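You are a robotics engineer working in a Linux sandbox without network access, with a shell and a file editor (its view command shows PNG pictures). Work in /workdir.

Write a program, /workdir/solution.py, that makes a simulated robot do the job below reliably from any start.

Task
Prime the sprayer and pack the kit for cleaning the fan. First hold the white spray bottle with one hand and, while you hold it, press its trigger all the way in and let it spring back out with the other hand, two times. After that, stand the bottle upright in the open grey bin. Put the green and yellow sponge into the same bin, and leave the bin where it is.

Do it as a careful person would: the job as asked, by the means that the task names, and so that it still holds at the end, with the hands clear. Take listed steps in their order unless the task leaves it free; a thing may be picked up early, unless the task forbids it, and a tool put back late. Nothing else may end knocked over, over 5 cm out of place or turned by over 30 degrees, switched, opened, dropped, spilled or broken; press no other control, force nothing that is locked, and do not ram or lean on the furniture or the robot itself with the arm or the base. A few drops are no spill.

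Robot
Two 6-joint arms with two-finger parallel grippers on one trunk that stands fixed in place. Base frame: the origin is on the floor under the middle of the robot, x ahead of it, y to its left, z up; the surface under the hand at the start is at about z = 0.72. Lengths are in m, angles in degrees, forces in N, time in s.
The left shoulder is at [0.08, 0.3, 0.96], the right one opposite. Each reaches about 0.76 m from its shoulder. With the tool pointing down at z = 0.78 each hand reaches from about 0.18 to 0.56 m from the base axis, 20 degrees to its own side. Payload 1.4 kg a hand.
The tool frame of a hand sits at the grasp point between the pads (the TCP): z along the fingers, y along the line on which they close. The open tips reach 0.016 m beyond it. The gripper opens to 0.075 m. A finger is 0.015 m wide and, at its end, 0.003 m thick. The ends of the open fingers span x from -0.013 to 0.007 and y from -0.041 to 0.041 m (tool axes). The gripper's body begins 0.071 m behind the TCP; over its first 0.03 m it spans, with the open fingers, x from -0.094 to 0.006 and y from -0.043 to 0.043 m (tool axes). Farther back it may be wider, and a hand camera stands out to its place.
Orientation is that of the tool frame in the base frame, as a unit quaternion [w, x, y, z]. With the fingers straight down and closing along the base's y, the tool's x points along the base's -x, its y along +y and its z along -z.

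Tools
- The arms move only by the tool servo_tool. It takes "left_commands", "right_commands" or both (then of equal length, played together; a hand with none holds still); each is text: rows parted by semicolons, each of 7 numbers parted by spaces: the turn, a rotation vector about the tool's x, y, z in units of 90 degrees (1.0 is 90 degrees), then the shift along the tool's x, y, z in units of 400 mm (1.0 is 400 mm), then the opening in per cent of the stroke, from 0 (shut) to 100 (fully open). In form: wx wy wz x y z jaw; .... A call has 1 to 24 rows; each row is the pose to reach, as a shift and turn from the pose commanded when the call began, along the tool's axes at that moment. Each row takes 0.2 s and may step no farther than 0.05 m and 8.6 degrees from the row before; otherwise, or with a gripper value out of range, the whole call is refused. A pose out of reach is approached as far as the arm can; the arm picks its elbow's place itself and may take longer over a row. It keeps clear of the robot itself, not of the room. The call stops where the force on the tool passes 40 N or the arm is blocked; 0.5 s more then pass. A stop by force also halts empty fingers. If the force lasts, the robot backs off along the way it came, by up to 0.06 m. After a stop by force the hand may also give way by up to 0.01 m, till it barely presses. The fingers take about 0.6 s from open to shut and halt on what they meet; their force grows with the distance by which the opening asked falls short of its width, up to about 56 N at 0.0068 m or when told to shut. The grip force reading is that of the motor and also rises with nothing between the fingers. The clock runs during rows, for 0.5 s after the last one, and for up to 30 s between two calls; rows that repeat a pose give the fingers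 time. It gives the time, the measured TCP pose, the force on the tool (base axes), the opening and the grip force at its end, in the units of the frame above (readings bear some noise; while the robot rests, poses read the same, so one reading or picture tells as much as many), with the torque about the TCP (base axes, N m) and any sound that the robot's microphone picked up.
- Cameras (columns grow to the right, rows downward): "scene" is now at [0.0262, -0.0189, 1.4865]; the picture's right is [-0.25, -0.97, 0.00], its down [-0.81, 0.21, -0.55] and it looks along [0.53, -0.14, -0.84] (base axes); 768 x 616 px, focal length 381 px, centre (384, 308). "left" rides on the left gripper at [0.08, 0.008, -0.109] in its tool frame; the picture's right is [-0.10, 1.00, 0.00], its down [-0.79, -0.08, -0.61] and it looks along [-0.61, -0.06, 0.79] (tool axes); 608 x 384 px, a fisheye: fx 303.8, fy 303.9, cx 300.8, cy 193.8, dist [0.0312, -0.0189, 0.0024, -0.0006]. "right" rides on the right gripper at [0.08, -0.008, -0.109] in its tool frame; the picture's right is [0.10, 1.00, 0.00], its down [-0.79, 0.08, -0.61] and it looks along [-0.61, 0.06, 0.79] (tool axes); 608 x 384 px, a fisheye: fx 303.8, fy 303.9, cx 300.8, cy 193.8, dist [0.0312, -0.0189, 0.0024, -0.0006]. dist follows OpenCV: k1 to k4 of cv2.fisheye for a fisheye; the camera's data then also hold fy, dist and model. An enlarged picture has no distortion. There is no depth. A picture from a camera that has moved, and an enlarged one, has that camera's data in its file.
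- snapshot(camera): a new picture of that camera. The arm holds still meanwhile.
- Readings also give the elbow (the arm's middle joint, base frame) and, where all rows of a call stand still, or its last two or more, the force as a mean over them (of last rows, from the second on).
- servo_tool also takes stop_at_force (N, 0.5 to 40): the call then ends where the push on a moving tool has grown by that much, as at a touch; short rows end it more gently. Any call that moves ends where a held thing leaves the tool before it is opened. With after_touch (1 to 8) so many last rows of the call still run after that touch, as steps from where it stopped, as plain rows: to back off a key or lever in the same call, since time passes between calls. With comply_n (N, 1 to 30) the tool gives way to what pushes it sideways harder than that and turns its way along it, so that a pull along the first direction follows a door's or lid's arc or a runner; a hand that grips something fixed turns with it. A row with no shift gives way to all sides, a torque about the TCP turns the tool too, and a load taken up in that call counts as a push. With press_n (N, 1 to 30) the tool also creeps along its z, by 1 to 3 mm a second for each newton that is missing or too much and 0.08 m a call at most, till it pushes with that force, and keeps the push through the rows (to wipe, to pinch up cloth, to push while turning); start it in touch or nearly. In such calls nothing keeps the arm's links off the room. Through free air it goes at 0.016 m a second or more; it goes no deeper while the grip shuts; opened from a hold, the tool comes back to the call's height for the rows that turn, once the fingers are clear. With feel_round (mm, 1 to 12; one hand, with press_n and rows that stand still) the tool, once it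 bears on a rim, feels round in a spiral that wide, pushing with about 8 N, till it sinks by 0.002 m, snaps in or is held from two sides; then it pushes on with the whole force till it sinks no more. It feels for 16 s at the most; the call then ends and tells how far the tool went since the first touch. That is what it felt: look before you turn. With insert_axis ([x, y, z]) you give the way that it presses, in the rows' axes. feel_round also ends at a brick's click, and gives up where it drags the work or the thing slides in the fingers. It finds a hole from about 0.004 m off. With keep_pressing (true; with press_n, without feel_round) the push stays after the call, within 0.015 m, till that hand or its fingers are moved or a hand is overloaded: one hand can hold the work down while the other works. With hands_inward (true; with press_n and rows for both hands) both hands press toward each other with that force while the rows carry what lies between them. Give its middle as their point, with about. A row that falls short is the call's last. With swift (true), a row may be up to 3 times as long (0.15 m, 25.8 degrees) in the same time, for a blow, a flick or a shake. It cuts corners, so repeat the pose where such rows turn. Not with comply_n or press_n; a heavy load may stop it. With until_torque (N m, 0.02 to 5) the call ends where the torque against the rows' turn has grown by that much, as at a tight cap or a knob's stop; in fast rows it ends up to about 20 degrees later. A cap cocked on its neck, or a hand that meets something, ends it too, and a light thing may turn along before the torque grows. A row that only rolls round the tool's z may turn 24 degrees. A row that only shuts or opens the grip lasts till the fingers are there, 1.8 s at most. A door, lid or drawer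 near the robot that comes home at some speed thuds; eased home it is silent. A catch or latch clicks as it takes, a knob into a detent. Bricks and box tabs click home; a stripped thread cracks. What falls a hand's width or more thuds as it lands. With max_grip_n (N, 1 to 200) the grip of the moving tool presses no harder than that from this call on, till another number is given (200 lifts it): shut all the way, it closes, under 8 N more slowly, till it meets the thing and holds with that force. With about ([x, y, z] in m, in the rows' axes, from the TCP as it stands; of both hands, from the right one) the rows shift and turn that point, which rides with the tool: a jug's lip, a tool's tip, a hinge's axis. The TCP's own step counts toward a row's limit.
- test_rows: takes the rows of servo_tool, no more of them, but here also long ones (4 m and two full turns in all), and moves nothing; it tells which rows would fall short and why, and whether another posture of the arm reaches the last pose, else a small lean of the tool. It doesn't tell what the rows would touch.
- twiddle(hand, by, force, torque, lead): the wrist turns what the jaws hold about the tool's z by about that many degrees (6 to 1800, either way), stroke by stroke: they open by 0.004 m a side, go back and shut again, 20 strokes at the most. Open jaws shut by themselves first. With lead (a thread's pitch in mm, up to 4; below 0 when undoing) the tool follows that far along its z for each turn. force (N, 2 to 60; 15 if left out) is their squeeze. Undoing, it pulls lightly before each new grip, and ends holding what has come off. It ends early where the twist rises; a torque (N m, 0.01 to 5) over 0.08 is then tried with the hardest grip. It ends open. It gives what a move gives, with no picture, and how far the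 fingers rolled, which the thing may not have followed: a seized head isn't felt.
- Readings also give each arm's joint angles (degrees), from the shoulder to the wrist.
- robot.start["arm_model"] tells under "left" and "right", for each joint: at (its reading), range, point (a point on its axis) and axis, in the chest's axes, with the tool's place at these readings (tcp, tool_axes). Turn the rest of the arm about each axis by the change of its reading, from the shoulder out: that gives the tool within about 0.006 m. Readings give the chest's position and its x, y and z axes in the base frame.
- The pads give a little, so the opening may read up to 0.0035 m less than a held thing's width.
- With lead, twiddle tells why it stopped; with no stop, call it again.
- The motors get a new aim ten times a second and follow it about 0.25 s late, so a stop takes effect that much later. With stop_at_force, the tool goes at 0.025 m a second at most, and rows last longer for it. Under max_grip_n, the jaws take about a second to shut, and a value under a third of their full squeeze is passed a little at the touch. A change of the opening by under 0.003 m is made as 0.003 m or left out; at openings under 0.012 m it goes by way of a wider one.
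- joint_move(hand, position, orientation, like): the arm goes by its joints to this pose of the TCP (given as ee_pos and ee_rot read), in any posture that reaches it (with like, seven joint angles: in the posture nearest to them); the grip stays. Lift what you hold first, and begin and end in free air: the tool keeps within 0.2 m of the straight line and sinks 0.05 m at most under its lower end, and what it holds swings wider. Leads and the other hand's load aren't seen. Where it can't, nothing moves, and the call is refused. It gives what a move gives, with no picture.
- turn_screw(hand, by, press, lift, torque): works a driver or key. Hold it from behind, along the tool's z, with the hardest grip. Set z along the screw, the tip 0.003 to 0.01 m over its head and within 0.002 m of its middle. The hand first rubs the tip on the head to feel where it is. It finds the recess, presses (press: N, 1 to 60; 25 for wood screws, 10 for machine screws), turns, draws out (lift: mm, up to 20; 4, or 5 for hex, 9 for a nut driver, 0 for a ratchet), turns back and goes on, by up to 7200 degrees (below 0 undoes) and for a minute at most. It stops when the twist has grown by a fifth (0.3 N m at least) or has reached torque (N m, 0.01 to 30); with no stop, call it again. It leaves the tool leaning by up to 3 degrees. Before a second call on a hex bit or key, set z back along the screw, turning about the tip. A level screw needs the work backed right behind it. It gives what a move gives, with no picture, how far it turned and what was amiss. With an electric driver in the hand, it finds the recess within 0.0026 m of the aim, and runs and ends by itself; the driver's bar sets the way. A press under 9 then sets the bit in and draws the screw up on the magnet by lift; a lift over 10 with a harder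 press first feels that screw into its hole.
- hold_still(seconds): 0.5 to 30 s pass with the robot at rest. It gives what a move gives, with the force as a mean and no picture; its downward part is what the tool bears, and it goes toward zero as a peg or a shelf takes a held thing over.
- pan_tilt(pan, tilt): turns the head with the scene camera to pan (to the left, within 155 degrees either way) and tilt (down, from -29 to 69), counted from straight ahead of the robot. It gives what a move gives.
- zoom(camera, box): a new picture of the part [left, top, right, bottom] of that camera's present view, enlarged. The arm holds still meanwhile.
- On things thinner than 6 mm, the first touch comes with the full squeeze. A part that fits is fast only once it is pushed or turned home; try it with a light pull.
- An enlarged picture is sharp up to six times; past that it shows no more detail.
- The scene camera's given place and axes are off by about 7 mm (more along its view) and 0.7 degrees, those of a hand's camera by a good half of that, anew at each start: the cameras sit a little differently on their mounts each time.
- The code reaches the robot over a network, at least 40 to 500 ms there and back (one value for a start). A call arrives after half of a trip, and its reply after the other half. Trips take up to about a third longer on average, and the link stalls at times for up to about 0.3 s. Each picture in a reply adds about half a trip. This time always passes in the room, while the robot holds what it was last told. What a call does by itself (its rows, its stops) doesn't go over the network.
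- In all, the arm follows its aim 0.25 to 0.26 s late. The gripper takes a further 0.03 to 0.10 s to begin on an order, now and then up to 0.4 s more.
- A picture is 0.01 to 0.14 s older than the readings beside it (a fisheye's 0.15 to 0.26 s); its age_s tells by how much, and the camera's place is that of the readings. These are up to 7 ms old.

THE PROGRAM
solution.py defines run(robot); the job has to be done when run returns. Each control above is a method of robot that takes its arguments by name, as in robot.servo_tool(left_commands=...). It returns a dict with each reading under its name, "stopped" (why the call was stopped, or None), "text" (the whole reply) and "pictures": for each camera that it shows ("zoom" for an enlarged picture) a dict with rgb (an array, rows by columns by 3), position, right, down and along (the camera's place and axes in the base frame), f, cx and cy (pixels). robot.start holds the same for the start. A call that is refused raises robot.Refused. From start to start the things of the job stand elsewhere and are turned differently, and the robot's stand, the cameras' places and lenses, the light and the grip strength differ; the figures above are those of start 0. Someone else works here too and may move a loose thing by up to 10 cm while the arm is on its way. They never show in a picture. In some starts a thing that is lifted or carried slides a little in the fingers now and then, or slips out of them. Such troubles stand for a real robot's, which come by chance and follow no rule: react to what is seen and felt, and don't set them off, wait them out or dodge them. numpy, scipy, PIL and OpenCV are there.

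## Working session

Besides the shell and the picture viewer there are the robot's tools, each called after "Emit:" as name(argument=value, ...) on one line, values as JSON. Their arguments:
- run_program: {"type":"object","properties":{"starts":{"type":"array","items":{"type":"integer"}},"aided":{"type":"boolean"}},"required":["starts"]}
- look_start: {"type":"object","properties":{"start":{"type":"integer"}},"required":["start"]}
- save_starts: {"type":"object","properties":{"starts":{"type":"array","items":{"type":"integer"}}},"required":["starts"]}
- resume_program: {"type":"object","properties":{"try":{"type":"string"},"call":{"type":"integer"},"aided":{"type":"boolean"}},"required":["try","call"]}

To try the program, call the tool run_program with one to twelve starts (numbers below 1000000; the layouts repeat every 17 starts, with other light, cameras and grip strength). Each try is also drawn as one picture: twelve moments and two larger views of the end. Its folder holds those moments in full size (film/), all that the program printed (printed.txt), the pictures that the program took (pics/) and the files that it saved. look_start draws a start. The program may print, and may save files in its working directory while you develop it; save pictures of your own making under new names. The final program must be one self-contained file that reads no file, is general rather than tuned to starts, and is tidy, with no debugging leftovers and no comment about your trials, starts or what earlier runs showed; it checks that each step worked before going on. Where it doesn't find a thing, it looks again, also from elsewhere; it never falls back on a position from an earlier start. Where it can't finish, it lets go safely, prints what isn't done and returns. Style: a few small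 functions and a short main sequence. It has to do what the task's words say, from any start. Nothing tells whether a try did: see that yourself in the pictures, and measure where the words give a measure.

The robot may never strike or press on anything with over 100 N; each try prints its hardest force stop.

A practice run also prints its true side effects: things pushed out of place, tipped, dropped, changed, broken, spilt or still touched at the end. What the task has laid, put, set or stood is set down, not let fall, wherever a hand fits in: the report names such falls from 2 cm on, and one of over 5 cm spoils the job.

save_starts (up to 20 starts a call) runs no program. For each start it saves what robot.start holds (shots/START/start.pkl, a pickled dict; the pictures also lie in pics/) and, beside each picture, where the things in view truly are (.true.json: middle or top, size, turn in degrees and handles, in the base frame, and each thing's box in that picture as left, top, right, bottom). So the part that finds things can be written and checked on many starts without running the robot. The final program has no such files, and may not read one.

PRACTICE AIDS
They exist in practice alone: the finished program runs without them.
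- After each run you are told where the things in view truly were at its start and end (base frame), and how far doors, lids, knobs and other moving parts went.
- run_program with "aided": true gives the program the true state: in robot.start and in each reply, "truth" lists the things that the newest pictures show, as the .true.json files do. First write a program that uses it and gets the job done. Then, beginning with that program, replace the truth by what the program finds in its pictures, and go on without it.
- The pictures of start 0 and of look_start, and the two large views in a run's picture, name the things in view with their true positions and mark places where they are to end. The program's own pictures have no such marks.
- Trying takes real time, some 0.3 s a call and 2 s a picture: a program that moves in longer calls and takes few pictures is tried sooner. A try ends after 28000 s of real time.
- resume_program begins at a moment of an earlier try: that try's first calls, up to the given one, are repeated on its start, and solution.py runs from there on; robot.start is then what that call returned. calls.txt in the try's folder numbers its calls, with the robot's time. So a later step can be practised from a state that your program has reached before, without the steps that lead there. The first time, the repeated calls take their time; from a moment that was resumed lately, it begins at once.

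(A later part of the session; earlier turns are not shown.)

```bash
cd /workdir && sed -n 740,1040p solution.py
```

```text
            later += 0.1 * abs(grip[2, 2])
        elif cost < np.inf:
            later = max(strain('right', pose, thing.weight) for pose in way_in(rig.places['bin'], grip))
        options.append((max(cost, later) + 0.1 * cost, cost if later < np.inf else later, grip))
    return min(options, key=lambda option: option[0])[1:]


def free_spots(rig, thing):
    """Poses on the table beside the bin where the thing has room, each with a cost for tightness and distance."""
    T = rig.places[thing.name]
    for x, y in product(np.arange(-0.11, 0.08, 0.03), np.arange(0.15, 0.46, 0.025)):
        p = point(rig.bench, [x, y, 0])
        for heading in range(-15, 91, 15):
            spot = frame(p, rot('z', heading))
            room = foot_room(thing, spot, others(rig, thing))
            if room > 0.02 and np.linalg.norm((p - first_joint('right'))[:2]) < 0.66:
                tight = 0.03 * ramp(room, 0.05, 0.02) + 0.01 * ramp(way_room(rig, thing, T, spot), 0.02, 0)
                yield tight + 0.01 * (x < -0.1) + 0.02 * np.linalg.norm(p - T[:3, 3]), spot


def ranked(options):
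    return [option[1:] for option in sorted(options, key=lambda option: option[0]) if option[0] < np.inf]


def priming_spot(rig, grip):
    """Where the right hand holds the bottle with ease and the left hand can get at its trigger."""
    options = []
    for cost, spot in free_spots(rig, BOTTLE):
        spot = lengthwise(spot, grip)
        pinch = raised(spot, HOLD_HEIGHT) @ pinch_grip(spot)
        cost += effort(rig, 'right', BOTTLE, spot @ grip) + strain('left', pinch) + strain('left', backed(pinch, STANDOFF))
        swing, *_, bend, _ = ik('left', backed(pinch, STANDOFF))
        options.append((cost + 0.03 * (bend / 90) ** 2 + 0.03 * ramp(swing, -68, -85), spot))
    for spot, in ranked(options):
        if passable(rig, 'right', BOTTLE, rig.places['bottle'] @ grip, grip, spot):
            return spot
    raise Trouble('there is no room to prime the bottle')


def plan_relay(rig, thing, bound):
    """Hand, grip, twist and spot for bringing the thing to where the final grip costs less than the bound, or None.

    With a twist the jaws close askew on the bottle's head and so turn it into line with the hand.
    """
    T, plans = rig.places[thing.name], []
    spots = [(cost, final_grip(rig, thing, spot)[0], spot) for cost, spot in free_spots(rig, thing)]
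    spots = [(cost + final, spun(spot, flip)) for cost, final, spot in spots for flip in (0, 180) if final < bound]
    twists = (0, 12, -12, 24, -24, 34, -34) if thing is BOTTLE else (0,)
    for hand, grip in product(SIDE, grips(thing, final=False)):
        first, twist = min((effort(rig, hand, thing, spun(T, a) @ grip) + abs(a) / 1000, a) for a in twists)
        for later, spot in spots if first < np.inf else []:
            second = effort(rig, hand, thing, spot @ grip)
            plans.append((first ** 3 + second ** 3 + later ** 3, hand, grip, twist, spot))
    for hand, grip, twist, spot in ranked(plans):
        if passable(rig, hand, thing, spun(T, twist) @ grip, grip, spot):
            return hand, grip, twist, spot


# ------------------------------------------------------------------ handling

def close_in(rig, hand, thing, T, grip):
    """Bring the open hand to a grip on the thing, looking twice on the way; gives the thing's pose as last seen."""
    view = viewpoint(rig, hand, thing, T, grip)
    rig.come(hand, backed(T @ view, STANDOFF))
    T = sight(rig, hand, thing, T)
    rig.glide(hand, backed(T @ view, 0.06))
    T = sight(rig, hand, thing, T)
    rig.glide(hand, backed(T @ grip, 0.04))
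    rig.settle(hand)
    rig.glide(hand, T @ grip)
    if thing is BOTTLE:
        rig.settle(hand)
    return T


def holds(rig, hand, thing):
    low, high = (0.018, 0.030) if thing is BOTTLE else (0.025, 0.066)
    return low < rig.width(hand) < high


def check_hold(rig, hand, thing):
    if not holds(rig, hand, thing):
        raise Trouble(f'the {hand} hand has no good hold of the {thing.name}')


def take(rig, hand, thing, grip, twist=0):
    """Grip the thing; gives the shift from where the head's camera saw it to where the hand found it."""
    T, askew = rig.places[thing.name], spun(np.eye(4), twist) @ grip
    seen_twice = any(np.linalg.norm((pose - T)[:2, 3]) < 0.01 for _, pose in rig.tried)
    rig.tried.append((hand, T @ askew))
    shift = (close_in(rig, hand, thing, T, askew) - T)[:3, 3]
    if np.linalg.norm(shift[:2]) > 0.028 and not seen_twice:
        raise Trouble(f'the {thing.name} may have been moved')
    rig.grip(hand, 0, 200 if thing is BOTTLE else 5)
    check_hold(rig, hand, thing)
    rig.held[hand] = thing, rig.goal[hand]
    return shift


def carry(rig, hand, *corners):
    """Take up the held thing's weight, if the hand does not bear it yet, and carry it through the corners."""
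    thing, rig.trim[hand] = rig.held[hand][0], np.zeros(6)
    loads = list(np.arange(rig.load[hand] + 1.5, thing.weight, 1.5))
    path = [raised(rig.goal[hand], load / 1000) for load in loads]
    path += smooth([path[-1] if path else rig.goal[hand], *corners], 0.018)
    rig.move(hand, path, loads + [thing.weight] * (len(path) - len(loads)))
    check_hold(rig, hand, thing)


def carry_to(rig, hand, spot, grip, shift):
    """Carry the held thing low over the table till it hangs just above a spot."""
    thing, start = rig.held[hand]
    end = shifted(spot, shift) @ grip
    carry(rig, hand, *way_over(rig, hand, thing, start, end, spot))
    rig.tried.append((hand, spot @ grip))
    rig.held[hand], rig.places[thing.name] = (thing, end), spot


def lower(rig, hand, T):
    """Lower the held thing till the tool is at T and the ground takes its weight."""
    path = smooth([rig.goal[hand], T], 0.008)
    loads = [rig.load[hand]] * len(path) + list(np.linspace(rig.load[hand], 0, 7))
    rig.move(hand, path + [raised(T, -0.004)] * 7, loads)
    rig.goal[hand] = raised(T, (rig.pose(hand) - T)[2, 3])


def sponge_clings(rig, hand):
    """Draw the fingers off the sponge, and shut them above it to feel whether it has come along.

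    The joints' friction shifts the hand sideways as it starts to rise, so it opens only after that.
    """
    rig.glide(hand, raised(rig.goal[hand], 0.009))
    rig.grip(hand, 100)
    rig.glide(hand, shifted(rig.goal[hand], [-0.012, 0, 0.04]), pace=0.005)
    rig.grip(hand, 0, 5)
    return holds(rig, hand, SPONGE)


def set_down(rig, hand, T):
    thing = rig.held[hand][0]
    for _ in range(3):
        lower(rig, hand, T if thing is BOTTLE else raised(T, -0.003))
        if thing is BOTTLE or not sponge_clings(rig, hand):
            break
    del rig.held[hand]
    rig.grip(hand, 100)


def put_back(rig, hand):
    """Return a thing that is still held to the last free spot, clear of the bin's walls."""
    thing, rest = rig.held[hand]
    rig.load[hand] = min(rig.load[hand], thing.weight)
    here = rig.goal[hand]
    if np.linalg.norm((here - rest)[:2, 3]) > 0.03:
        height = 0.16 if distance(BIN, rig.places['bin'], [*here[:2, 3], TABLE]) < 0.06 else CARRY_HEIGHT
        carry(rig, hand, raised(here, (rest - here)[2, 3] + height), raised(rest, height), raised(rest, HOLD_HEIGHT))
    set_down(rig, hand, rest)


def let_go(rig):
    """Set down what is still held, and bring the open hands home."""
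    for hand in SIDE:
        if hand in rig.held and holds(rig, hand, rig.held[hand][0]):
            with suppress(Trouble):
                put_back(rig, hand)
        rig.held.pop(hand, None)
        if steps(rig.goal[hand], home(hand), 0.01, 3) > 1 or rig.jaw[hand] < 100:
            rig.move(hand, [rig.goal[hand]] * 4, np.linspace(rig.load[hand], 0, 4))
            rig.grip(hand, 100)
            rig.leave(hand, 0.06)


# ------------------------------------------------------------------ the job

PRESSES, ROUNDS = 2, 14


def relay(rig, thing, hand, grip, twist, spot):
    """Move the thing to where the right hand can take it."""
    carry_to(rig, hand, spot, grip, take(rig, hand, thing, grip, twist))
    set_down(rig, hand, rig.held[hand][1])
    rig.relays.append(thing.name)
    rig.leave(hand, STANDOFF if thing is BOTTLE else 0.05)


def press_trigger(rig, T):
    """Pinch the trigger against the collar till it stops, then let it spring out."""
    width = 1
    for _ in range(4):
        try:
            rig.grip('left', 0, 28)
        except Trouble:
            continue
        if abs(rig.width('left') - width) < 0.001:
            break
        width = rig.width('left')
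    pressed = 0.034 < width < 0.06 and not trigger_seen_off(rig, T, FULL_PULL)
    rig.grip('left', 100)
    check_hold(rig, 'right', BOTTLE)
    if not pressed:
        raise Trouble('the trigger did not go all the way in')
    rig.presses += 1
    if trigger_seen_off(rig, T, 0):
        raise Trouble('the trigger did not spring back')


def prime(rig, grip, shift):
    carry_to(rig, 'right', priming_spot(rig, grip), grip, shift)
    T = rig.pose('right') @ np.linalg.inv(grip)
    T = close_in(rig, 'left', BOTTLE, T, pinch_grip(T))
    while rig.presses < PRESSES:
        press_trigger(rig, T)
    rig.leave('left', STANDOFF)
    check_bin(rig)


def stow_bottle(rig, grip, shift):
    beside, over, above = way_in(shifted(rig.places['bin'], shift), grip)
    rest = rig.held['right'][1]
    if in_bin(rig, BOTTLE) is None:
        low = [raised(T, (rest - T)[2, 3] + 0.065) for T in (rest, between(rest, beside, 0.7))]
        carry(rig, 'right', *(in_reach('right', T, BOTTLE.weight, 4) for T in low), beside, over, above)
    else:
        carry(rig, 'right', raised(rest, HOLD_HEIGHT), above)
    set_down(rig, 'right', raised(above, -HOLD_HEIGHT))
    rig.leave('right', STANDOFF)


def stow_sponge(rig, grip, shift):
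    end = lengthwise(shifted(sponge_berth(rig), shift), grip) @ grip
    over = shifted(end, [-0.045, 0, 0.16])
    here = rig.goal['right']
    high = in_reach('right', raised(here, (over - here)[2, 3]), 0, 6)
    carry(rig, 'right', high, in_reach('right', over, 0, 4), raised(end, 0.07))
    rig.settle('right')
    set_down(rig, 'right', raised(end, 0.006))
    rig.leave('right', STANDOFF)


def advance(rig, thing):
    """Bring the thing into the right hand's easy reach, or from there into the bin."""
    cost, grip = final_grip(rig, thing, rig.places[thing.name])
    bearable = (0.07 if thing is BOTTLE else 0.018) + 0.015 * rig.relays.count(thing.name)
    awkward = cost > bearable and in_bin(rig, thing) is None
    plan = awkward and plan_relay(rig, thing, 0.75 * cost)
    if plan:
        return relay(rig, thing, *plan)
    if cost == np.inf:
        raise Trouble(f'no hand can take the {thing.name} where it is')
    shift = take(rig, 'right', thing, grip)
    if rig.presses < PRESSES:
        prime(rig, grip, shift)
    (stow_bottle if thing is BOTTLE else stow_sponge)(rig, grip, shift)


def next_thing(rig):
    """What is still to be packed, by a fresh look; the bottle has to leave room for the sponge."""
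    survey(rig, BOTTLE)
    place = in_bin(rig, BOTTLE)
    if place is None or rig.presses < PRESSES:
        return BOTTLE
    if 'sponge' not in rig.places:
        survey(rig, BOTTLE, SPONGE)
    if in_bin(rig, SPONGE) is None:
        return SPONGE if place[0] > 0.025 else BOTTLE


def report(rig, why):
    undone = ['the sprayer is not primed'] * (rig.presses < PRESSES)
    undone += [f'the {thing.name} is not seen in the bin' for thing in (BOTTLE, SPONGE)
               if not {'bin', thing.name} <= set(rig.places) or in_bin(rig, thing) is None]
    print(f'Not done: {", ".join(undone)} (last trouble: {why}).')


def run(robot):
    rig, why = Rig(robot), None
    with suppress(Trouble):
        for hand in SIDE:
            rig.leave(hand)
            rig.hand_picture(hand)
    for _ in range(ROUNDS):
        try:
            let_go(rig)
            thing = next_thing(rig)
            if thing is None:
                return print('Done: the sprayer is primed and stands in the bin with the sponge.')
            advance(rig, thing)
            rig.tried.clear()
        except Trouble as trouble:
            why = trouble
    with suppress(Trouble):
        let_go(rig)
    report(rig, why)
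```

```bash
cd /workdir && grep -nE 'note|show\(|tell|SHOWN|LOOKS|DEV|truth|open\(' solution.py; awk 'length > 120 {print FILENAME": "FNR": "length}' solution.py; python -m pyflakes solution.py 2>&1 | head; cat runs/032_start35/notes.txt | cut -c1-220 | head -90
```

```text
471:        """A stop tells the motors of both arms to stay where they are; an arm out of reach stays as far as it got."""
solution.py: 629: 126
solution.py: 770: 123
python3.13: No module named pyflakes
  5.1 mount left [-4.9  8.3 14.2] 0.81
 10.7 mount right [-5.2  1.4 -2.9] 0.93
 10.7 locate bottle [0.556 0.157] -19 0.80 vs truth [12.  6.  0.] -0
 10.7 locate sponge [ 0.529 -0.104] 135 0.98 vs truth [5. 5. 0.] -0
 10.7 locate bin [ 0.554 -0.284] -0 0.86 vs truth [5. 6. 0.] -0
 10.7 final grip bottle inf pitch 30
 10.7 relay bottle left pitch 45 twist 0 [0.447 0.041] -90
 24.4 mount left [-1.1  3.8 -1.3] 0.94
 24.4 sight left bottle [ -4. -28. -13.] [-3.7  1.5 -0.3] 0.84 vs truth [  7. -22. -13.] -1
 26.7 sight left bottle [3. 5. 2.] [-2.   1.6  1.2] 0.85 vs truth [ 11. -18. -11.] 1
 33.6 close left [0.557 0.133 0.963] err [ 1. -0.  1.] lead 3 w 0.075 0.0
 35.5 shut left [0.56  0.137 0.964] err [4. 4. 2.] lead 5 w 0.0239 52.1
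 35.5       truth bottle [0.548, 0.143, 0.855] [0.72, 0.991] tilt 2 yaw -19 trig -0.0
 42.6 carried left [0.443 0.019 0.995] err [-3.  1.  8.] lead 38 w 0.0239 52.5
 42.6       truth bottle [0.445, 0.029, 0.883] [0.746, 1.021] tilt 3 yaw -90 trig -0.0
 46.3 down left [0.444 0.019 0.966] err [-2.  1.  8.] lead 9 w 0.0239 52.2
 46.3       truth bottle [0.446, 0.028, 0.856] [0.719, 0.993] tilt 3 yaw -90 trig -0.0
 48.2 open left [0.445 0.019 0.967] err [-1.  1.  1.] lead 2 w 0.0745 0.0
 48.2       truth bottle [0.452, 0.032, 0.855] [0.72, 0.99] tilt 0 yaw -90 trig -0.0
 55.9 locate bottle [0.462 0.04 ] -92 0.81 vs truth [10.  2.  0.] -2
 55.9 locate sponge [ 0.53  -0.104] 135 0.98 vs truth [6. 5. 0.] -0
 55.9 locate bin [ 0.554 -0.284] -1 0.86 vs truth [ 5.  6. -0.] -1
 55.9 final grip bottle 0.053 pitch 45
 63.5 sight right bottle [ -6.   6. -10.] [ 0.7 -0.3  4.9] 0.95 vs truth [  3.   8. -10.] 3
 65.7 sight right bottle [1. 1. 2.] [0.5 0.1 0.3] 0.94 vs truth [ 4.  9. -8.] 3
 74.0 close right [0.456 0.046 0.966] err [ 0. -0.  1.] lead 7 w 0.075 0.0
 75.9 shut right [0.457 0.046 0.962] err [ 2. -0. -3.] lead 4 w 0.0239 51.9
 75.9       truth bottle [0.452, 0.032, 0.855] [0.72, 0.99] tilt 0 yaw -90 trig -0.0
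 83.8 carried right [0.469 0.02  1.001] err [-0. -3. 11.] lead 53 w 0.0239 51.2
 83.8       truth bottle [0.455, 0.026, 0.89] [0.752, 1.029] tilt 4 yaw -167 trig -0.0
 83.8 prime at [0.472 0.019 0.748] -165 [-19.  29. 129. -69. -56.   0.]
 91.3 sight left bottle [  5. -13.   6.] [ 0.1 -0.7 -0.5] 0.87 vs truth [ 14. -21.   0.] 2
 93.7 sight left bottle [-2.  2. -1.] [-0.4 -0.3 -0.5] 0.87 vs truth [ 12. -19.  -1.] 2
100.6 close left [0.456 0.012 0.947] err [ 1.  0. -2.] lead 9 w 0.0745 0.6
104.0 pinch left [0.458 0.012 0.944] err [ 3. -0. -4.] lead 11 w 0.0529 24.3
104.0 holder right [0.472 0.014 0.999] err [ 2. -9.  9.] lead 56 w 0.0239 52.2
104.0       truth bottle [0.458, 0.018, 0.888] [0.75, 1.027] tilt 3 yaw -168 trig 20.0
106.5 pinch left [0.458 0.012 0.944] err [ 3. -0. -5.] lead 11 w 0.0529 24.5
106.5 holder right [0.472 0.014 0.999] err [ 2. -9.  9.] lead 56 w 0.0239 52.1
106.5       truth bottle [0.458, 0.018, 0.888] [0.75, 1.026] tilt 3 yaw -168 trig 20.0
106.5 trigger 20 [0.46 0.48 0.54] [ 11. -14. 188.]
109.1 unpinch left [0.453 0.008 0.944] err [-2. -4. -5.] lead 7 w 0.0747 0.0
109.1       truth bottle [0.462, 0.018, 0.89] [0.751, 1.028] tilt 4 yaw -169 trig -0.0
109.1 trigger 0 [0.72 0.62 0.52] [ 23. -10. 189.]
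113.4 pinch left [0.458 0.011 0.942] err [ 3. -1. -7.] lead 12 w 0.0527 25.4
113.4 holder right [0.471 0.015 0.999] err [ 1. -8.  9.] lead 56 w 0.0239 51.9
113.4       truth bottle [0.457, 0.02, 0.888] [0.75, 1.026] tilt 3 yaw -168 trig 20.0
115.9 pinch left [0.458 0.011 0.942] err [ 3. -1. -7.] lead 12 w 0.0527 24.9
115.9 holder right [0.471 0.015 0.999] err [ 1. -8.  9.] lead 56 w 0.0239 52.4
115.9       truth bottle [0.457, 0.02, 0.888] [0.75, 1.026] tilt 3 yaw -168 trig 20.0
115.9 trigger 20 [0.46 0.47 0.53] [ 11. -11. 186.]
118.5 unpinch left [0.453 0.008 0.943] err [-2. -4. -6.] lead 8 w 0.0747 0.1
118.5       truth bottle [0.461, 0.02, 0.89] [0.751, 1.028] tilt 4 yaw -169 trig -0.0
118.5 trigger 0 [0.69 0.59 0.49] [ 22.  -9. 188.]
127.4 check bin [0. 0. 0.] [0. 0. 0.] 0.00
127.4 TROUBLE the bin is not where it was
131.5 down right [0.468 0.018 0.965] err [-2. -4.  4.] lead 7 w 0.0239 52.0
131.5       truth bottle [0.453, 0.023, 0.856] [0.718, 0.994] tilt 3 yaw -168 trig -0.0
133.3 open right [0.467 0.019 0.966] err [-2. -4.  0.] lead 5 w 0.075 0.1
133.3       truth bottle [0.458, 0.029, 0.855] [0.72, 0.99] tilt 0 yaw -168 trig -0.0
143.7 locate bottle [0.47  0.033] -169 0.82 vs truth [6. 3. 0.] -1
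143.7 locate sponge [ 0.53  -0.104] 135 0.98 vs truth [6. 5. 0.] -0
143.7 locate bin [ 0.554 -0.284] -1 0.86 vs truth [5. 6. 0.] -1
143.7 final grip bottle 0.068 pitch 45
150.7 mount right [-4.6  0.6 -2.6] 0.94
150.7 sight right bottle [  6. -13.  -7.] [ 2.2 -1.2  2.6] 0.92 vs truth [ 13. -10.  -7.] 1
152.8 sight right bottle [-1.  3. -2.] [ 2.6 -1.6  0.3] 0.93 vs truth [12. -7. -9.] 2
157.7 close right [0.475 0.024 0.965] err [-1.  1.  1.] lead 5 w 0.075 0.1
159.7 shut right [0.477 0.021 0.967] err [ 1. -2.  3.] lead 4 w 0.0239 52.1
159.7       truth bottle [0.459, 0.026, 0.855] [0.72, 0.991] tilt 1 yaw -168 trig -0.0
162.6 STOP right stopped in row 9 (right hand): the held thing left the tool; the commanded pose is now the measured one
162.6 TROUBLE stopped in row 9 (right hand): the held thing left the tool; the commanded pose is now the measured one
171.5 locate bottle [0.467 0.03 ] -169 0.82 vs truth [6. 4. 0.] -1
171.5 locate sponge [ 0.529 -0.104] 135 0.98 vs truth [5. 5. 0.] -0
171.5 locate bin [ 0.554 -0.285] -1 0.86 vs truth [5. 5. 0.] -1
171.5 final grip bottle 0.075 pitch 35
178.5 mount right [-5.2  0.6 -2.2] 0.95
178.5 sight right bottle [  9. -11.  -9.] [ 2.3 -2.2  2. ] 0.90 vs truth [15. -7. -9.] 1
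180.7 sight right bottle [-5.  0.  2.] [ 2.7 -0.3  0.6] 0.89 vs truth [10. -7. -7.] 1
186.4 close right [0.472 0.022 0.966] err [ 2.  1. -0.] lead 3 w 0.075 0.0
188.4 shut right [0.473 0.017 0.967] err [ 3. -3.  0.] lead 6 w 0.0239 52.7
188.4       truth bottle [0.456, 0.023, 0.855] [0.72, 0.991] tilt 2 yaw -169 trig -0.0
191.6 STOP right stopped in row 9 (right hand): the held thing left the tool; the commanded pose is now the measured one
191.6 TROUBLE stopped in row 9 (right hand): the held thing left the tool; the commanded pose is now the measured one
200.2 locate bottle [0.46  0.027] -170 0.81 vs truth [7. 3. 0.] -2
200.2 locate sponge [ 0.529 -0.104] 135 0.98 vs truth [ 5.  5. -0.] -0
200.2 locate bin [ 0.554 -0.284] -1 0.86 vs truth [5. 6. 0.] -1
200.2 final grip bottle 0.079 pitch 45
207.0 sight right bottle [  4. -12.  -8.] [ 2.3 -1.1  2.8] 0.93 vs truth [11. -9. -8.] 1
209.2 sight right bottle [ 0.  1. -1.] [ 2.8 -1.5  0.3] 0.93 vs truth [11. -7. -8.] 1
```

Emit:
run_program(starts=[40,41,42,43,44,45,46,47,48,49,50,51])

```text
start 40: the program ran to its end; ended at 188 s after 93 calls; force stops 0; side effects: none; picture: runs/033_start40/film.png
truly, at the start (base frame, m): spray bottle middle [0.323, 0.23, 0.855], turned 14.0 degrees; spray bottle trigger middle [0.287, 0.221, 0.945], turned to -0.0 degrees (shut 0.0, open 20.0); parts bin middle [0.449, -0.24, 0.784], turned -90.0 degrees; sponge middle [0.459, 0.088, 0.736]; pivot nut middle [0.65, 0.121, 0.723], turned -70.0 degrees; pivot bolt middle [0.633, 0.089, 0.725], turned -93.0 degrees; swing cord toggle middle [0.711, -0.2, 0.725], turned -98.0 degrees; speed knob middle [0.626, 0.05, 0.737], turned -50.0 degrees; cross-head screwdriver middle [0.775, -0.144, 0.733],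 turned 93.0 degrees; mains cord middle [0.75, -0.179, 0.732]
truly, at the end (base frame, m): spray bottle middle [0.483, -0.239, 0.86], turned 0.0 degrees; spray bottle trigger middle [0.446, -0.24, 0.95], turned to -0.0 degrees (shut 0.0, open 20.0); parts bin middle [0.45, -0.24, 0.783], turned -90.0 degrees; sponge middle [0.385, -0.237, 0.741]
truly, parts that move: spray bottle trigger turns from 0 (shut) to 20 (open) degrees: -0 at the start, -0 to 20 on the way, -0 at the end; fan rotor turns from 0 (shut) to 360 (open) degrees: 0 at the start, 0 to 0 on the way, 0 at the end
Done: the sprayer is primed and stands in the bin with the sponge.

start 41: the program ran to its end; ended at 225 s after 116 calls; force stops 0; side effects: none; picture: runs/033_start41/film.png
truly, at the start (base frame, m): spray bottle middle [0.547, 0.263, 0.855], turned 46.0 degrees; spray bottle trigger middle [0.522, 0.237, 0.945], turned to -0.0 degrees (shut 0.0, open 20.0); parts bin middle [0.549, -0.14, 0.784], turned -90.0 degrees; sponge middle [0.545, 0.121, 0.736]; pivot bolt middle [0.733, 0.189, 0.725], turned -93.0 degrees; speed knob middle [0.726, 0.15, 0.737], turned -50.0 degrees
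truly, at the end (base frame, m): spray bottle middle [0.586, -0.162, 0.859], turned 4.0 degrees; spray bottle trigger middle [0.55, -0.164, 0.949], turned to -0.0 degrees (shut 0.0, open 20.0); parts bin middle [0.547, -0.144, 0.782], turned -89.0 degrees; sponge middle [0.488, -0.153, 0.74]
truly, parts that move: spray bottle trigger turns from 0 (shut) to 20 (open) degrees: -0 at the start, -0 to 20 on the way, -0 at the end; fan rotor turns from 0 (shut) to 360 (open) degrees: 0 at the start, 0 to 0 on the way, 0 at the end
Done: the sprayer is primed and stands in the bin with the sponge.

start 42: the program ran to its end; ended at 279 s after 131 calls; force stops 0; side effects: none; picture: runs/033_start42/film.png
truly, at the start (base frame, m): spray bottle middle [0.511, 0.343, 0.855], turned 68.0 degrees; spray bottle trigger middle [0.497, 0.309, 0.945], turned to -0.0 degrees (shut 0.0, open 20.0); parts bin middle [0.449, -0.19, 0.784], turned -90.0 degrees; sponge middle [0.352, 0.034, 0.736]; swing cord toggle middle [0.711, -0.15, 0.725], turned -98.0 degrees; pivot bolt middle [0.633, 0.139, 0.725], turned -93.0 degrees; pivot nut middle [0.65, 0.171, 0.723], turned -70.0 degrees; speed knob middle [0.626, 0.1, 0.737], turned -50.0 degrees; cross-head screwdriver middle [0.775, -0.094, 0.733], turned 93.0 degrees; mains cord middle [0.75, -0.129, 0.732]
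truly, at the end (base frame, m): spray bottle middle [0.499, -0.177, 0.862], turned 180.0 degrees; spray bottle trigger middle [0.529, -0.179, 0.955], turned to -0.0 degrees (shut 0.0, open 20.0); parts bin middle [0.45, -0.19, 0.783], turned -90.0 degrees; sponge middle [0.394, -0.192, 0.741]
truly, parts that move: spray bottle trigger turns from 0 (shut) to 20 (open) degrees: -0 at the start, -0 to 20 on the way, -0 at the end; fan rotor turns from 0 (shut) to 360 (open) degrees: 0 at the start, 0 to 0 on the way, 0 at the end
Done: the sprayer is primed and stands in the bin with the sponge.

start 43: the program ran to its end; ended at 270 s after 131 calls; force stops 0; side effects: none; picture: runs/033_start43/film.png
truly, at the start (base frame, m): spray bottle middle [0.382, 0.317, 0.855], turned -71.0 degrees; spray bottle trigger middle [0.37, 0.352, 0.945], turned to -0.0 degrees (shut 0.0, open 20.0); parts bin middle [0.449, -0.14, 0.784], turned -90.0 degrees; sponge middle [0.37, 0.018, 0.736]; pivot nut middle [0.65, 0.221, 0.723], turned -70.0 degrees; pivot bolt middle [0.633, 0.189, 0.725], turned -93.0 degrees; speed knob middle [0.626, 0.15, 0.737], turned -50.0 degrees; front guard middle [0.843, 0.229, 0.93], turned 18.0 degrees; fan rotor middle [0.865, 0.228, 0.899], turned to 0.0 degrees (shut 0.0, open 360.0); cross-head screwdriver middle [0.775, -0.044, 0.733], turned 93.0 degrees
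truly, at the end (base frame, m): spray bottle middle [0.48, -0.133, 0.859], turned -1.0 degrees; spray bottle trigger middle [0.443, -0.132, 0.949], turned to -0.0 degrees (shut 0.0, open 20.0); parts bin middle [0.447, -0.133, 0.782], turned -93.0 degrees; sponge middle [0.383, -0.127, 0.745]
truly, parts that move: spray bottle trigger turns from 0 (shut) to 20 (open) degrees: -0 at the start, -0 to 20 on the way, -0 at the end; fan rotor turns from 0 (shut) to 360 (open) degrees: 0 at the start, 0 to 0 on the way, 0 at the end
Done: the sprayer is primed and stands in the bin with the sponge.

start 44: the program ran to its end; ended at 180 s after 91 calls; force stops 0; side effects: none; picture: runs/033_start44/film.png
truly, at the start (base frame, m): spray bottle middle [0.49, 0.332, 0.855], turned 47.0 degrees; spray bottle trigger middle [0.465, 0.305, 0.945], turned to -0.0 degrees (shut 0.0, open 20.0); parts bin middle [0.549, -0.19, 0.784], turned -90.0 degrees; sponge middle [0.491, 0.002, 0.736]
truly, at the end (base frame, m): spray bottle middle [0.579, -0.195, 0.862], turned 3.0 degrees; spray bottle trigger middle [0.542, -0.201, 0.952], turned to -0.0 degrees (shut 0.0, open 20.0); parts bin middle [0.549, -0.19, 0.785], turned -89.0 degrees; sponge middle [0.483, -0.19, 0.748]
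truly, parts that move: spray bottle trigger turns from 0 (shut) to 20 (open) degrees: -0 at the start, -0 to 20 on the way, -0 at the end; fan rotor turns from 0 (shut) to 360 (open) degrees: 0 at the start, 0 to 0 on the way, 0 at the end
Done: the sprayer is primed and stands in the bin with the sponge.

start 45: the program ran to its end; ended at 185 s after 92 calls; force stops 0; side effects: none; picture: runs/033_start45/film.png
truly, at the start (base frame, m): spray bottle middle [0.59, 0.284, 0.855], turned 135.0 degrees; spray bottle trigger middle [0.616, 0.259, 0.945], turned to -0.0 degrees (shut 0.0, open 20.0); parts bin middle [0.499, -0.24, 0.784], turned -90.0 degrees; sponge middle [0.457, -0.015, 0.736]; pivot nut middle [0.7, 0.121, 0.723], turned -70.0 degrees; pivot bolt middle [0.683, 0.089, 0.725], turned -93.0 degrees; swing cord toggle middle [0.761, -0.2, 0.725], turned -98.0 degrees; speed knob middle [0.676, 0.05, 0.737], turned -50.0 degrees; cross-head screwdriver middle [0.825, -0.144, 0.733], turned 93.0 degrees; mains cord middle [0.8, -0.179, 0.732]
truly, at the end (base frame, m): spray bottle middle [0.539, -0.228, 0.859], turned -180.0 degrees; spray bottle trigger middle [0.576, -0.228, 0.949], turned to -0.0 degrees (shut 0.0, open 20.0); parts bin middle [0.499, -0.241, 0.783], turned -89.0 degrees; sponge middle [0.435, -0.243, 0.74]
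truly, parts that move: spray bottle trigger turns from 0 (shut) to 20 (open) degrees: -0 at the start, -0 to 20 on the way, -0 at the end; fan rotor turns from 0 (shut) to 360 (open) degrees: 0 at the start, 0 to 0 on the way, 0 at the end
Done: the sprayer is primed and stands in the bin with the sponge.

start 46: the program ran to its end; ended at 296 s after 132 calls; force stops 0; side effects: none; picture: runs/033_start46/film.png
truly, at the start (base frame, m): spray bottle middle [0.489, 0.132, 0.855], turned -107.0 degrees; spray bottle trigger middle [0.499, 0.168, 0.945], turned to -0.0 degrees (shut 0.0, open 20.0); parts bin middle [0.499, -0.24, 0.784], turned -90.0 degrees; sponge middle [0.42, -0.036, 0.736]; pivot nut middle [0.7, 0.121, 0.723], turned -70.0 degrees; pivot bolt middle [0.683, 0.089, 0.725], turned -93.0 degrees; speed knob middle [0.676, 0.05, 0.737], turned -50.0 degrees; cross-head screwdriver middle [0.825, -0.144, 0.733], turned 93.0 degrees; mains cord middle [0.8, -0.179, 0.732]
truly, at the end (base frame, m): spray bottle middle [0.534, -0.238, 0.859], turned -1.0 degrees; spray bottle trigger middle [0.498, -0.237, 0.949], turned to -0.0 degrees (shut 0.0, open 20.0); parts bin middle [0.499, -0.238, 0.782], turned -91.0 degrees; sponge middle [0.436, -0.229, 0.74]
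truly, parts that move: spray bottle trigger turns from 0 (shut) to 20 (open) degrees: -0 at the start, -0 to 20 on the way, -0 at the end; fan rotor turns from 0 (shut) to 360 (open) degrees: 0 at the start, 0 to 0 on the way, 0 at the end
Done: the sprayer is primed and stands in the bin with the sponge.

start 47: the program ran to its end; ended at 254 s after 114 calls; force stops 0; side effects: none; picture: runs/033_start47/film.png
truly, at the start (base frame, m): spray bottle middle [0.411, 0.256, 0.855], turned 133.0 degrees; spray bottle trigger middle [0.436, 0.229, 0.945], turned to -0.0 degrees (shut 0.0, open 20.0); parts bin middle [0.449, -0.29, 0.784], turned -90.0 degrees; sponge middle [0.334, -0.118, 0.736]; pivot nut middle [0.65, 0.071, 0.723], turned -70.0 degrees; pivot bolt middle [0.633, 0.039, 0.725], turned -93.0 degrees; speed knob middle [0.626, 0.0, 0.737], turned -50.0 degrees; cross-head screwdriver middle [0.775, -0.194, 0.733], turned 93.0 degrees; mains cord middle [0.75, -0.229, 0.732]; front guard middle [0.843, 0.079, 0.93], turned 18.0 degrees; fan rotor middle [0.865, 0.078, 0.899], turned to 0.0 degrees (shut 0.0, open 360.0)
truly, at the end (base frame, m): spray bottle middle [0.486, -0.273, 0.859], turned 177.0 degrees; spray bottle trigger middle [0.523, -0.275, 0.949], turned to -0.0 degrees (shut 0.0, open 20.0); parts bin middle [0.447, -0.285, 0.782], turned -93.0 degrees; sponge middle [0.383, -0.273, 0.74]
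truly, parts that move: spray bottle trigger turns from 0 (shut) to 20 (open) degrees: -0 at the start, -0 to 20 on the way, -0 at the end; fan rotor turns from 0 (shut) to 360 (open) degrees: 0 at the start, 0 to 0 on the way, 0 at the end
Done: the sprayer is primed and stands in the bin with the sponge.

start 48: the program ran to its end; ended at 248 s after 128 calls; force stops 0; side effects: none; picture: runs/033_start48/film.png
truly, at the start (base frame, m): spray bottle middle [0.464, 0.108, 0.855], turned 46.0 degrees; spray bottle trigger middle [0.439, 0.082, 0.945], turned to -0.0 degrees (shut 0.0, open 20.0); parts bin middle [0.449, -0.24, 0.784], turned -90.0 degrees; sponge middle [0.318, -0.081, 0.736]; pivot nut middle [0.65, 0.121, 0.723], turned -70.0 degrees; pivot bolt middle [0.633, 0.089, 0.725], turned -93.0 degrees; speed knob middle [0.626, 0.05, 0.737], turned -50.0 degrees; cross-head screwdriver middle [0.775, -0.144, 0.733], turned 93.0 degrees; mains cord middle [0.75, -0.179, 0.732]
truly, at the end (base frame, m): spray bottle middle [0.489, -0.251, 0.86], turned 1.0 degrees; spray bottle trigger middle [0.45, -0.253, 0.95], turned to -0.0 degrees (shut 0.0, open 20.0); parts bin middle [0.45, -0.24, 0.783], turned -89.0 degrees; sponge middle [0.394, -0.243, 0.741]
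truly, parts that move: spray bottle trigger turns from 0 (shut) to 20 (open) degrees: -0 at the start, -0 to 20 on the way, -0 at the end; fan rotor turns from 0 (shut) to 360 (open) degrees: 0 at the start, 0 to 0 on the way, 0 at the end
Done: the sprayer is primed and stands in the bin with the sponge.

start 49: the program ran to its end; ended at 287 s after 142 calls; force stops 0; side effects: none; picture: runs/033_start49/film.png
truly, at the start (base frame, m): spray bottle middle [0.47, 0.154, 0.855], turned 8.0 degrees; spray bottle trigger middle [0.433, 0.148, 0.945], turned to -0.0 degrees (shut 0.0, open 20.0); parts bin middle [0.449, -0.24, 0.784], turned -90.0 degrees; sponge middle [0.469, -0.042, 0.736]; pivot nut middle [0.65, 0.121, 0.723], turned -70.0 degrees; pivot bolt middle [0.633, 0.089, 0.725], turned -93.0 degrees; swing cord toggle middle [0.711, -0.2, 0.725], turned -98.0 degrees; speed knob middle [0.626, 0.05, 0.737], turned -50.0 degrees; cross-head screwdriver middle [0.775, -0.144, 0.733], turned 93.0 degrees; mains cord middle [0.75, -0.179, 0.732]
truly, at the end (base frame, m): spray bottle middle [0.487, -0.239, 0.859], turned 2.0 degrees; spray bottle trigger middle [0.45, -0.241, 0.95], turned to -0.0 degrees (shut 0.0, open 20.0); parts bin middle [0.45, -0.24, 0.783], turned -90.0 degrees; sponge middle [0.389, -0.239, 0.741]
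truly, parts that move: spray bottle trigger turns from 0 (shut) to 20 (open) degrees: -0 at the start, -0 to 20 on the way, -0 at the end; fan rotor turns from 0 (shut) to 360 (open) degrees: 0 at the start, 0 to 0 on the way, 0 at the end; clamp screw turns from 0 (shut) to 1440 (open) degrees: 720 at the start, 720 to 720 on the way, 720 at the end
Done: the sprayer is primed and stands in the bin with the sponge.

start 50: the program ran to its end; ended at 264 s after 115 calls; force stops 0; side effects: none; picture: runs/033_start50/film.png
truly, at the start (base frame, m): spray bottle middle [0.534, 0.121, 0.855], turned -134.0 degrees; spray bottle trigger middle [0.559, 0.147, 0.945], turned to -0.0 degrees (shut 0.0, open 20.0); parts bin middle [0.449, -0.29, 0.784], turned -90.0 degrees; sponge middle [0.375, 0.022, 0.736]; cross-head screwdriver middle [0.775, -0.194, 0.733], turned 93.0 degrees; pivot nut middle [0.65, 0.071, 0.723], turned -70.0 degrees; pivot bolt middle [0.633, 0.039, 0.725], turned -93.0 degrees; mains cord middle [0.75, -0.229, 0.732]; speed knob middle [0.626, 0.0, 0.737], turned -50.0 degrees
truly, at the end (base frame, m): spray bottle middle [0.494, -0.294, 0.862], turned 177.0 degrees; spray bottle trigger middle [0.526, -0.299, 0.954], turned to -0.0 degrees (shut 0.0, open 20.0); parts bin middle [0.45, -0.29, 0.783], turned -90.0 degrees; sponge middle [0.387, -0.288, 0.741]
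truly, parts that move: spray bottle trigger turns from 0 (shut) to 20 (open) degrees: -0 at the start, -0 to 20 on the way, -0 at the end; fan rotor turns from 0 (shut) to 360 (open) degrees: 0 at the start, 0 to 0 on the way, 0 at the end; clamp screw turns from 0 (shut) to 1440 (open) degrees: 720 at the start, 720 to 720 on the way, 720 at the end
Done: the sprayer is primed and stands in the bin with the sponge.

start 51: the program ran to its end; ended at 256 s after 114 calls; force stops 0; side effects: none; picture: runs/033_start51/film.png
truly, at the start (base frame, m): spray bottle middle [0.621, 0.105, 0.855], turned 15.0 degrees; spray bottle trigger middle [0.585, 0.096, 0.945], turned to -0.0 degrees (shut 0.0, open 20.0); parts bin middle [0.549, -0.34, 0.784], turned -90.0 degrees; sponge middle [0.431, -0.112, 0.736]; speed knob middle [0.726, -0.05, 0.737], turned -50.0 degrees
truly, at the end (base frame, m): spray bottle middle [0.591, -0.334, 0.86], turned 178.0 degrees; spray bottle trigger middle [0.626, -0.336, 0.951], turned to -0.0 degrees (shut 0.0, open 20.0); parts bin middle [0.549, -0.339, 0.783], turned -90.0 degrees; sponge middle [0.49, -0.317, 0.741]
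truly, parts that move: spray bottle trigger turns from 0 (shut) to 20 (open) degrees: -0 at the start, -0 to 20 on the way, -0 at the end; fan rotor turns from 0 (shut) to 360 (open) degrees: 0 at the start, 0 to 0 on the way, 0 at the end
Done: the sprayer is primed and stands in the bin with the sponge.
```

View /workdir/runs/033_start42/film.png

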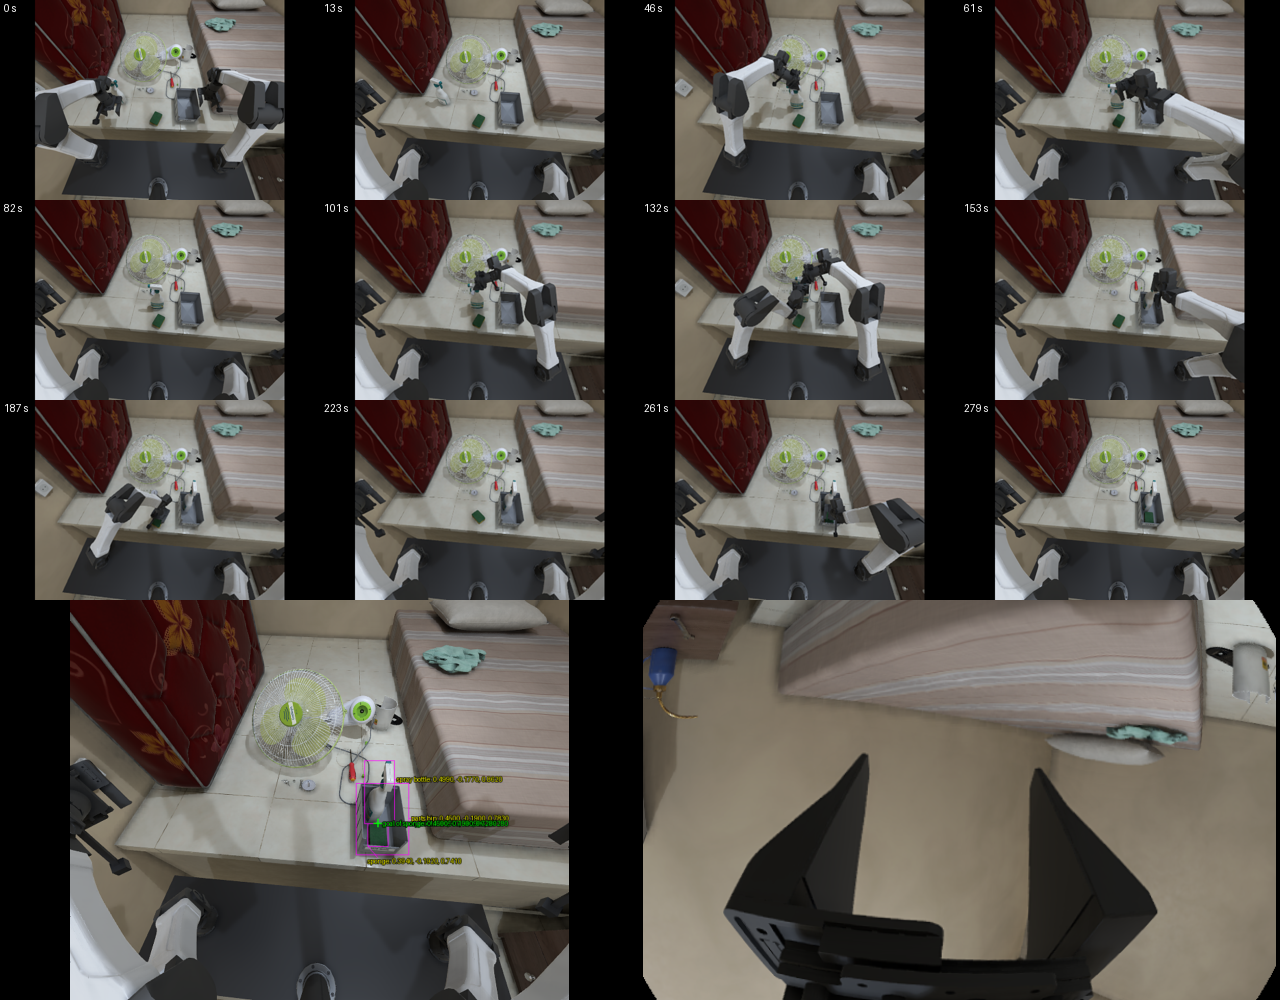

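```bash
cd /workdir && ls runs/033_start42 runs/033_start42/film | head -50; for d in runs/033_*; do echo "== $d"; grep -iE 'stop|left the tool|refus' $d/calls.txt | cut -c1-200; done; head -20 runs/033_start42/calls.txt | cut -c1-200
```

```text
runs/033_start42:
calls.txt
film
film.png
pics
printed.txt
solution.py

runs/033_start42/film:
00_0s.png
01_13s.png
02_46s.png
03_61s.png
04_82s.png
05_101s.png
06_132s.png
07_153s.png
08_187s.png
09_223s.png
10_261s.png
11_279s.png
== runs/033_start40
== runs/033_start41
== runs/033_start42
== runs/033_start43
== runs/033_start44
== runs/033_start45
== runs/033_start46
== runs/033_start47
== runs/033_start48
== runs/033_start49
== runs/033_start50
== runs/033_start51
1 5.5 s servo_tool
2 5.7 s snapshot
3 11.1 s servo_tool
4 11.3 s snapshot
5 12.6 s pan_tilt
6 12.8 s snapshot
7 13.2 s zoom
8 13.5 s zoom
9 14.1 s zoom
10 23.4 s servo_tool
11 23.6 s snapshot
12 25.6 s servo_tool
13 25.8 s snapshot
14 27.3 s servo_tool
15 28.4 s servo_tool
16 30.0 s servo_tool
17 31.9 s servo_tool
18 37.4 s servo_tool
19 42.3 s servo_tool
20 45.6 s servo_tool
```

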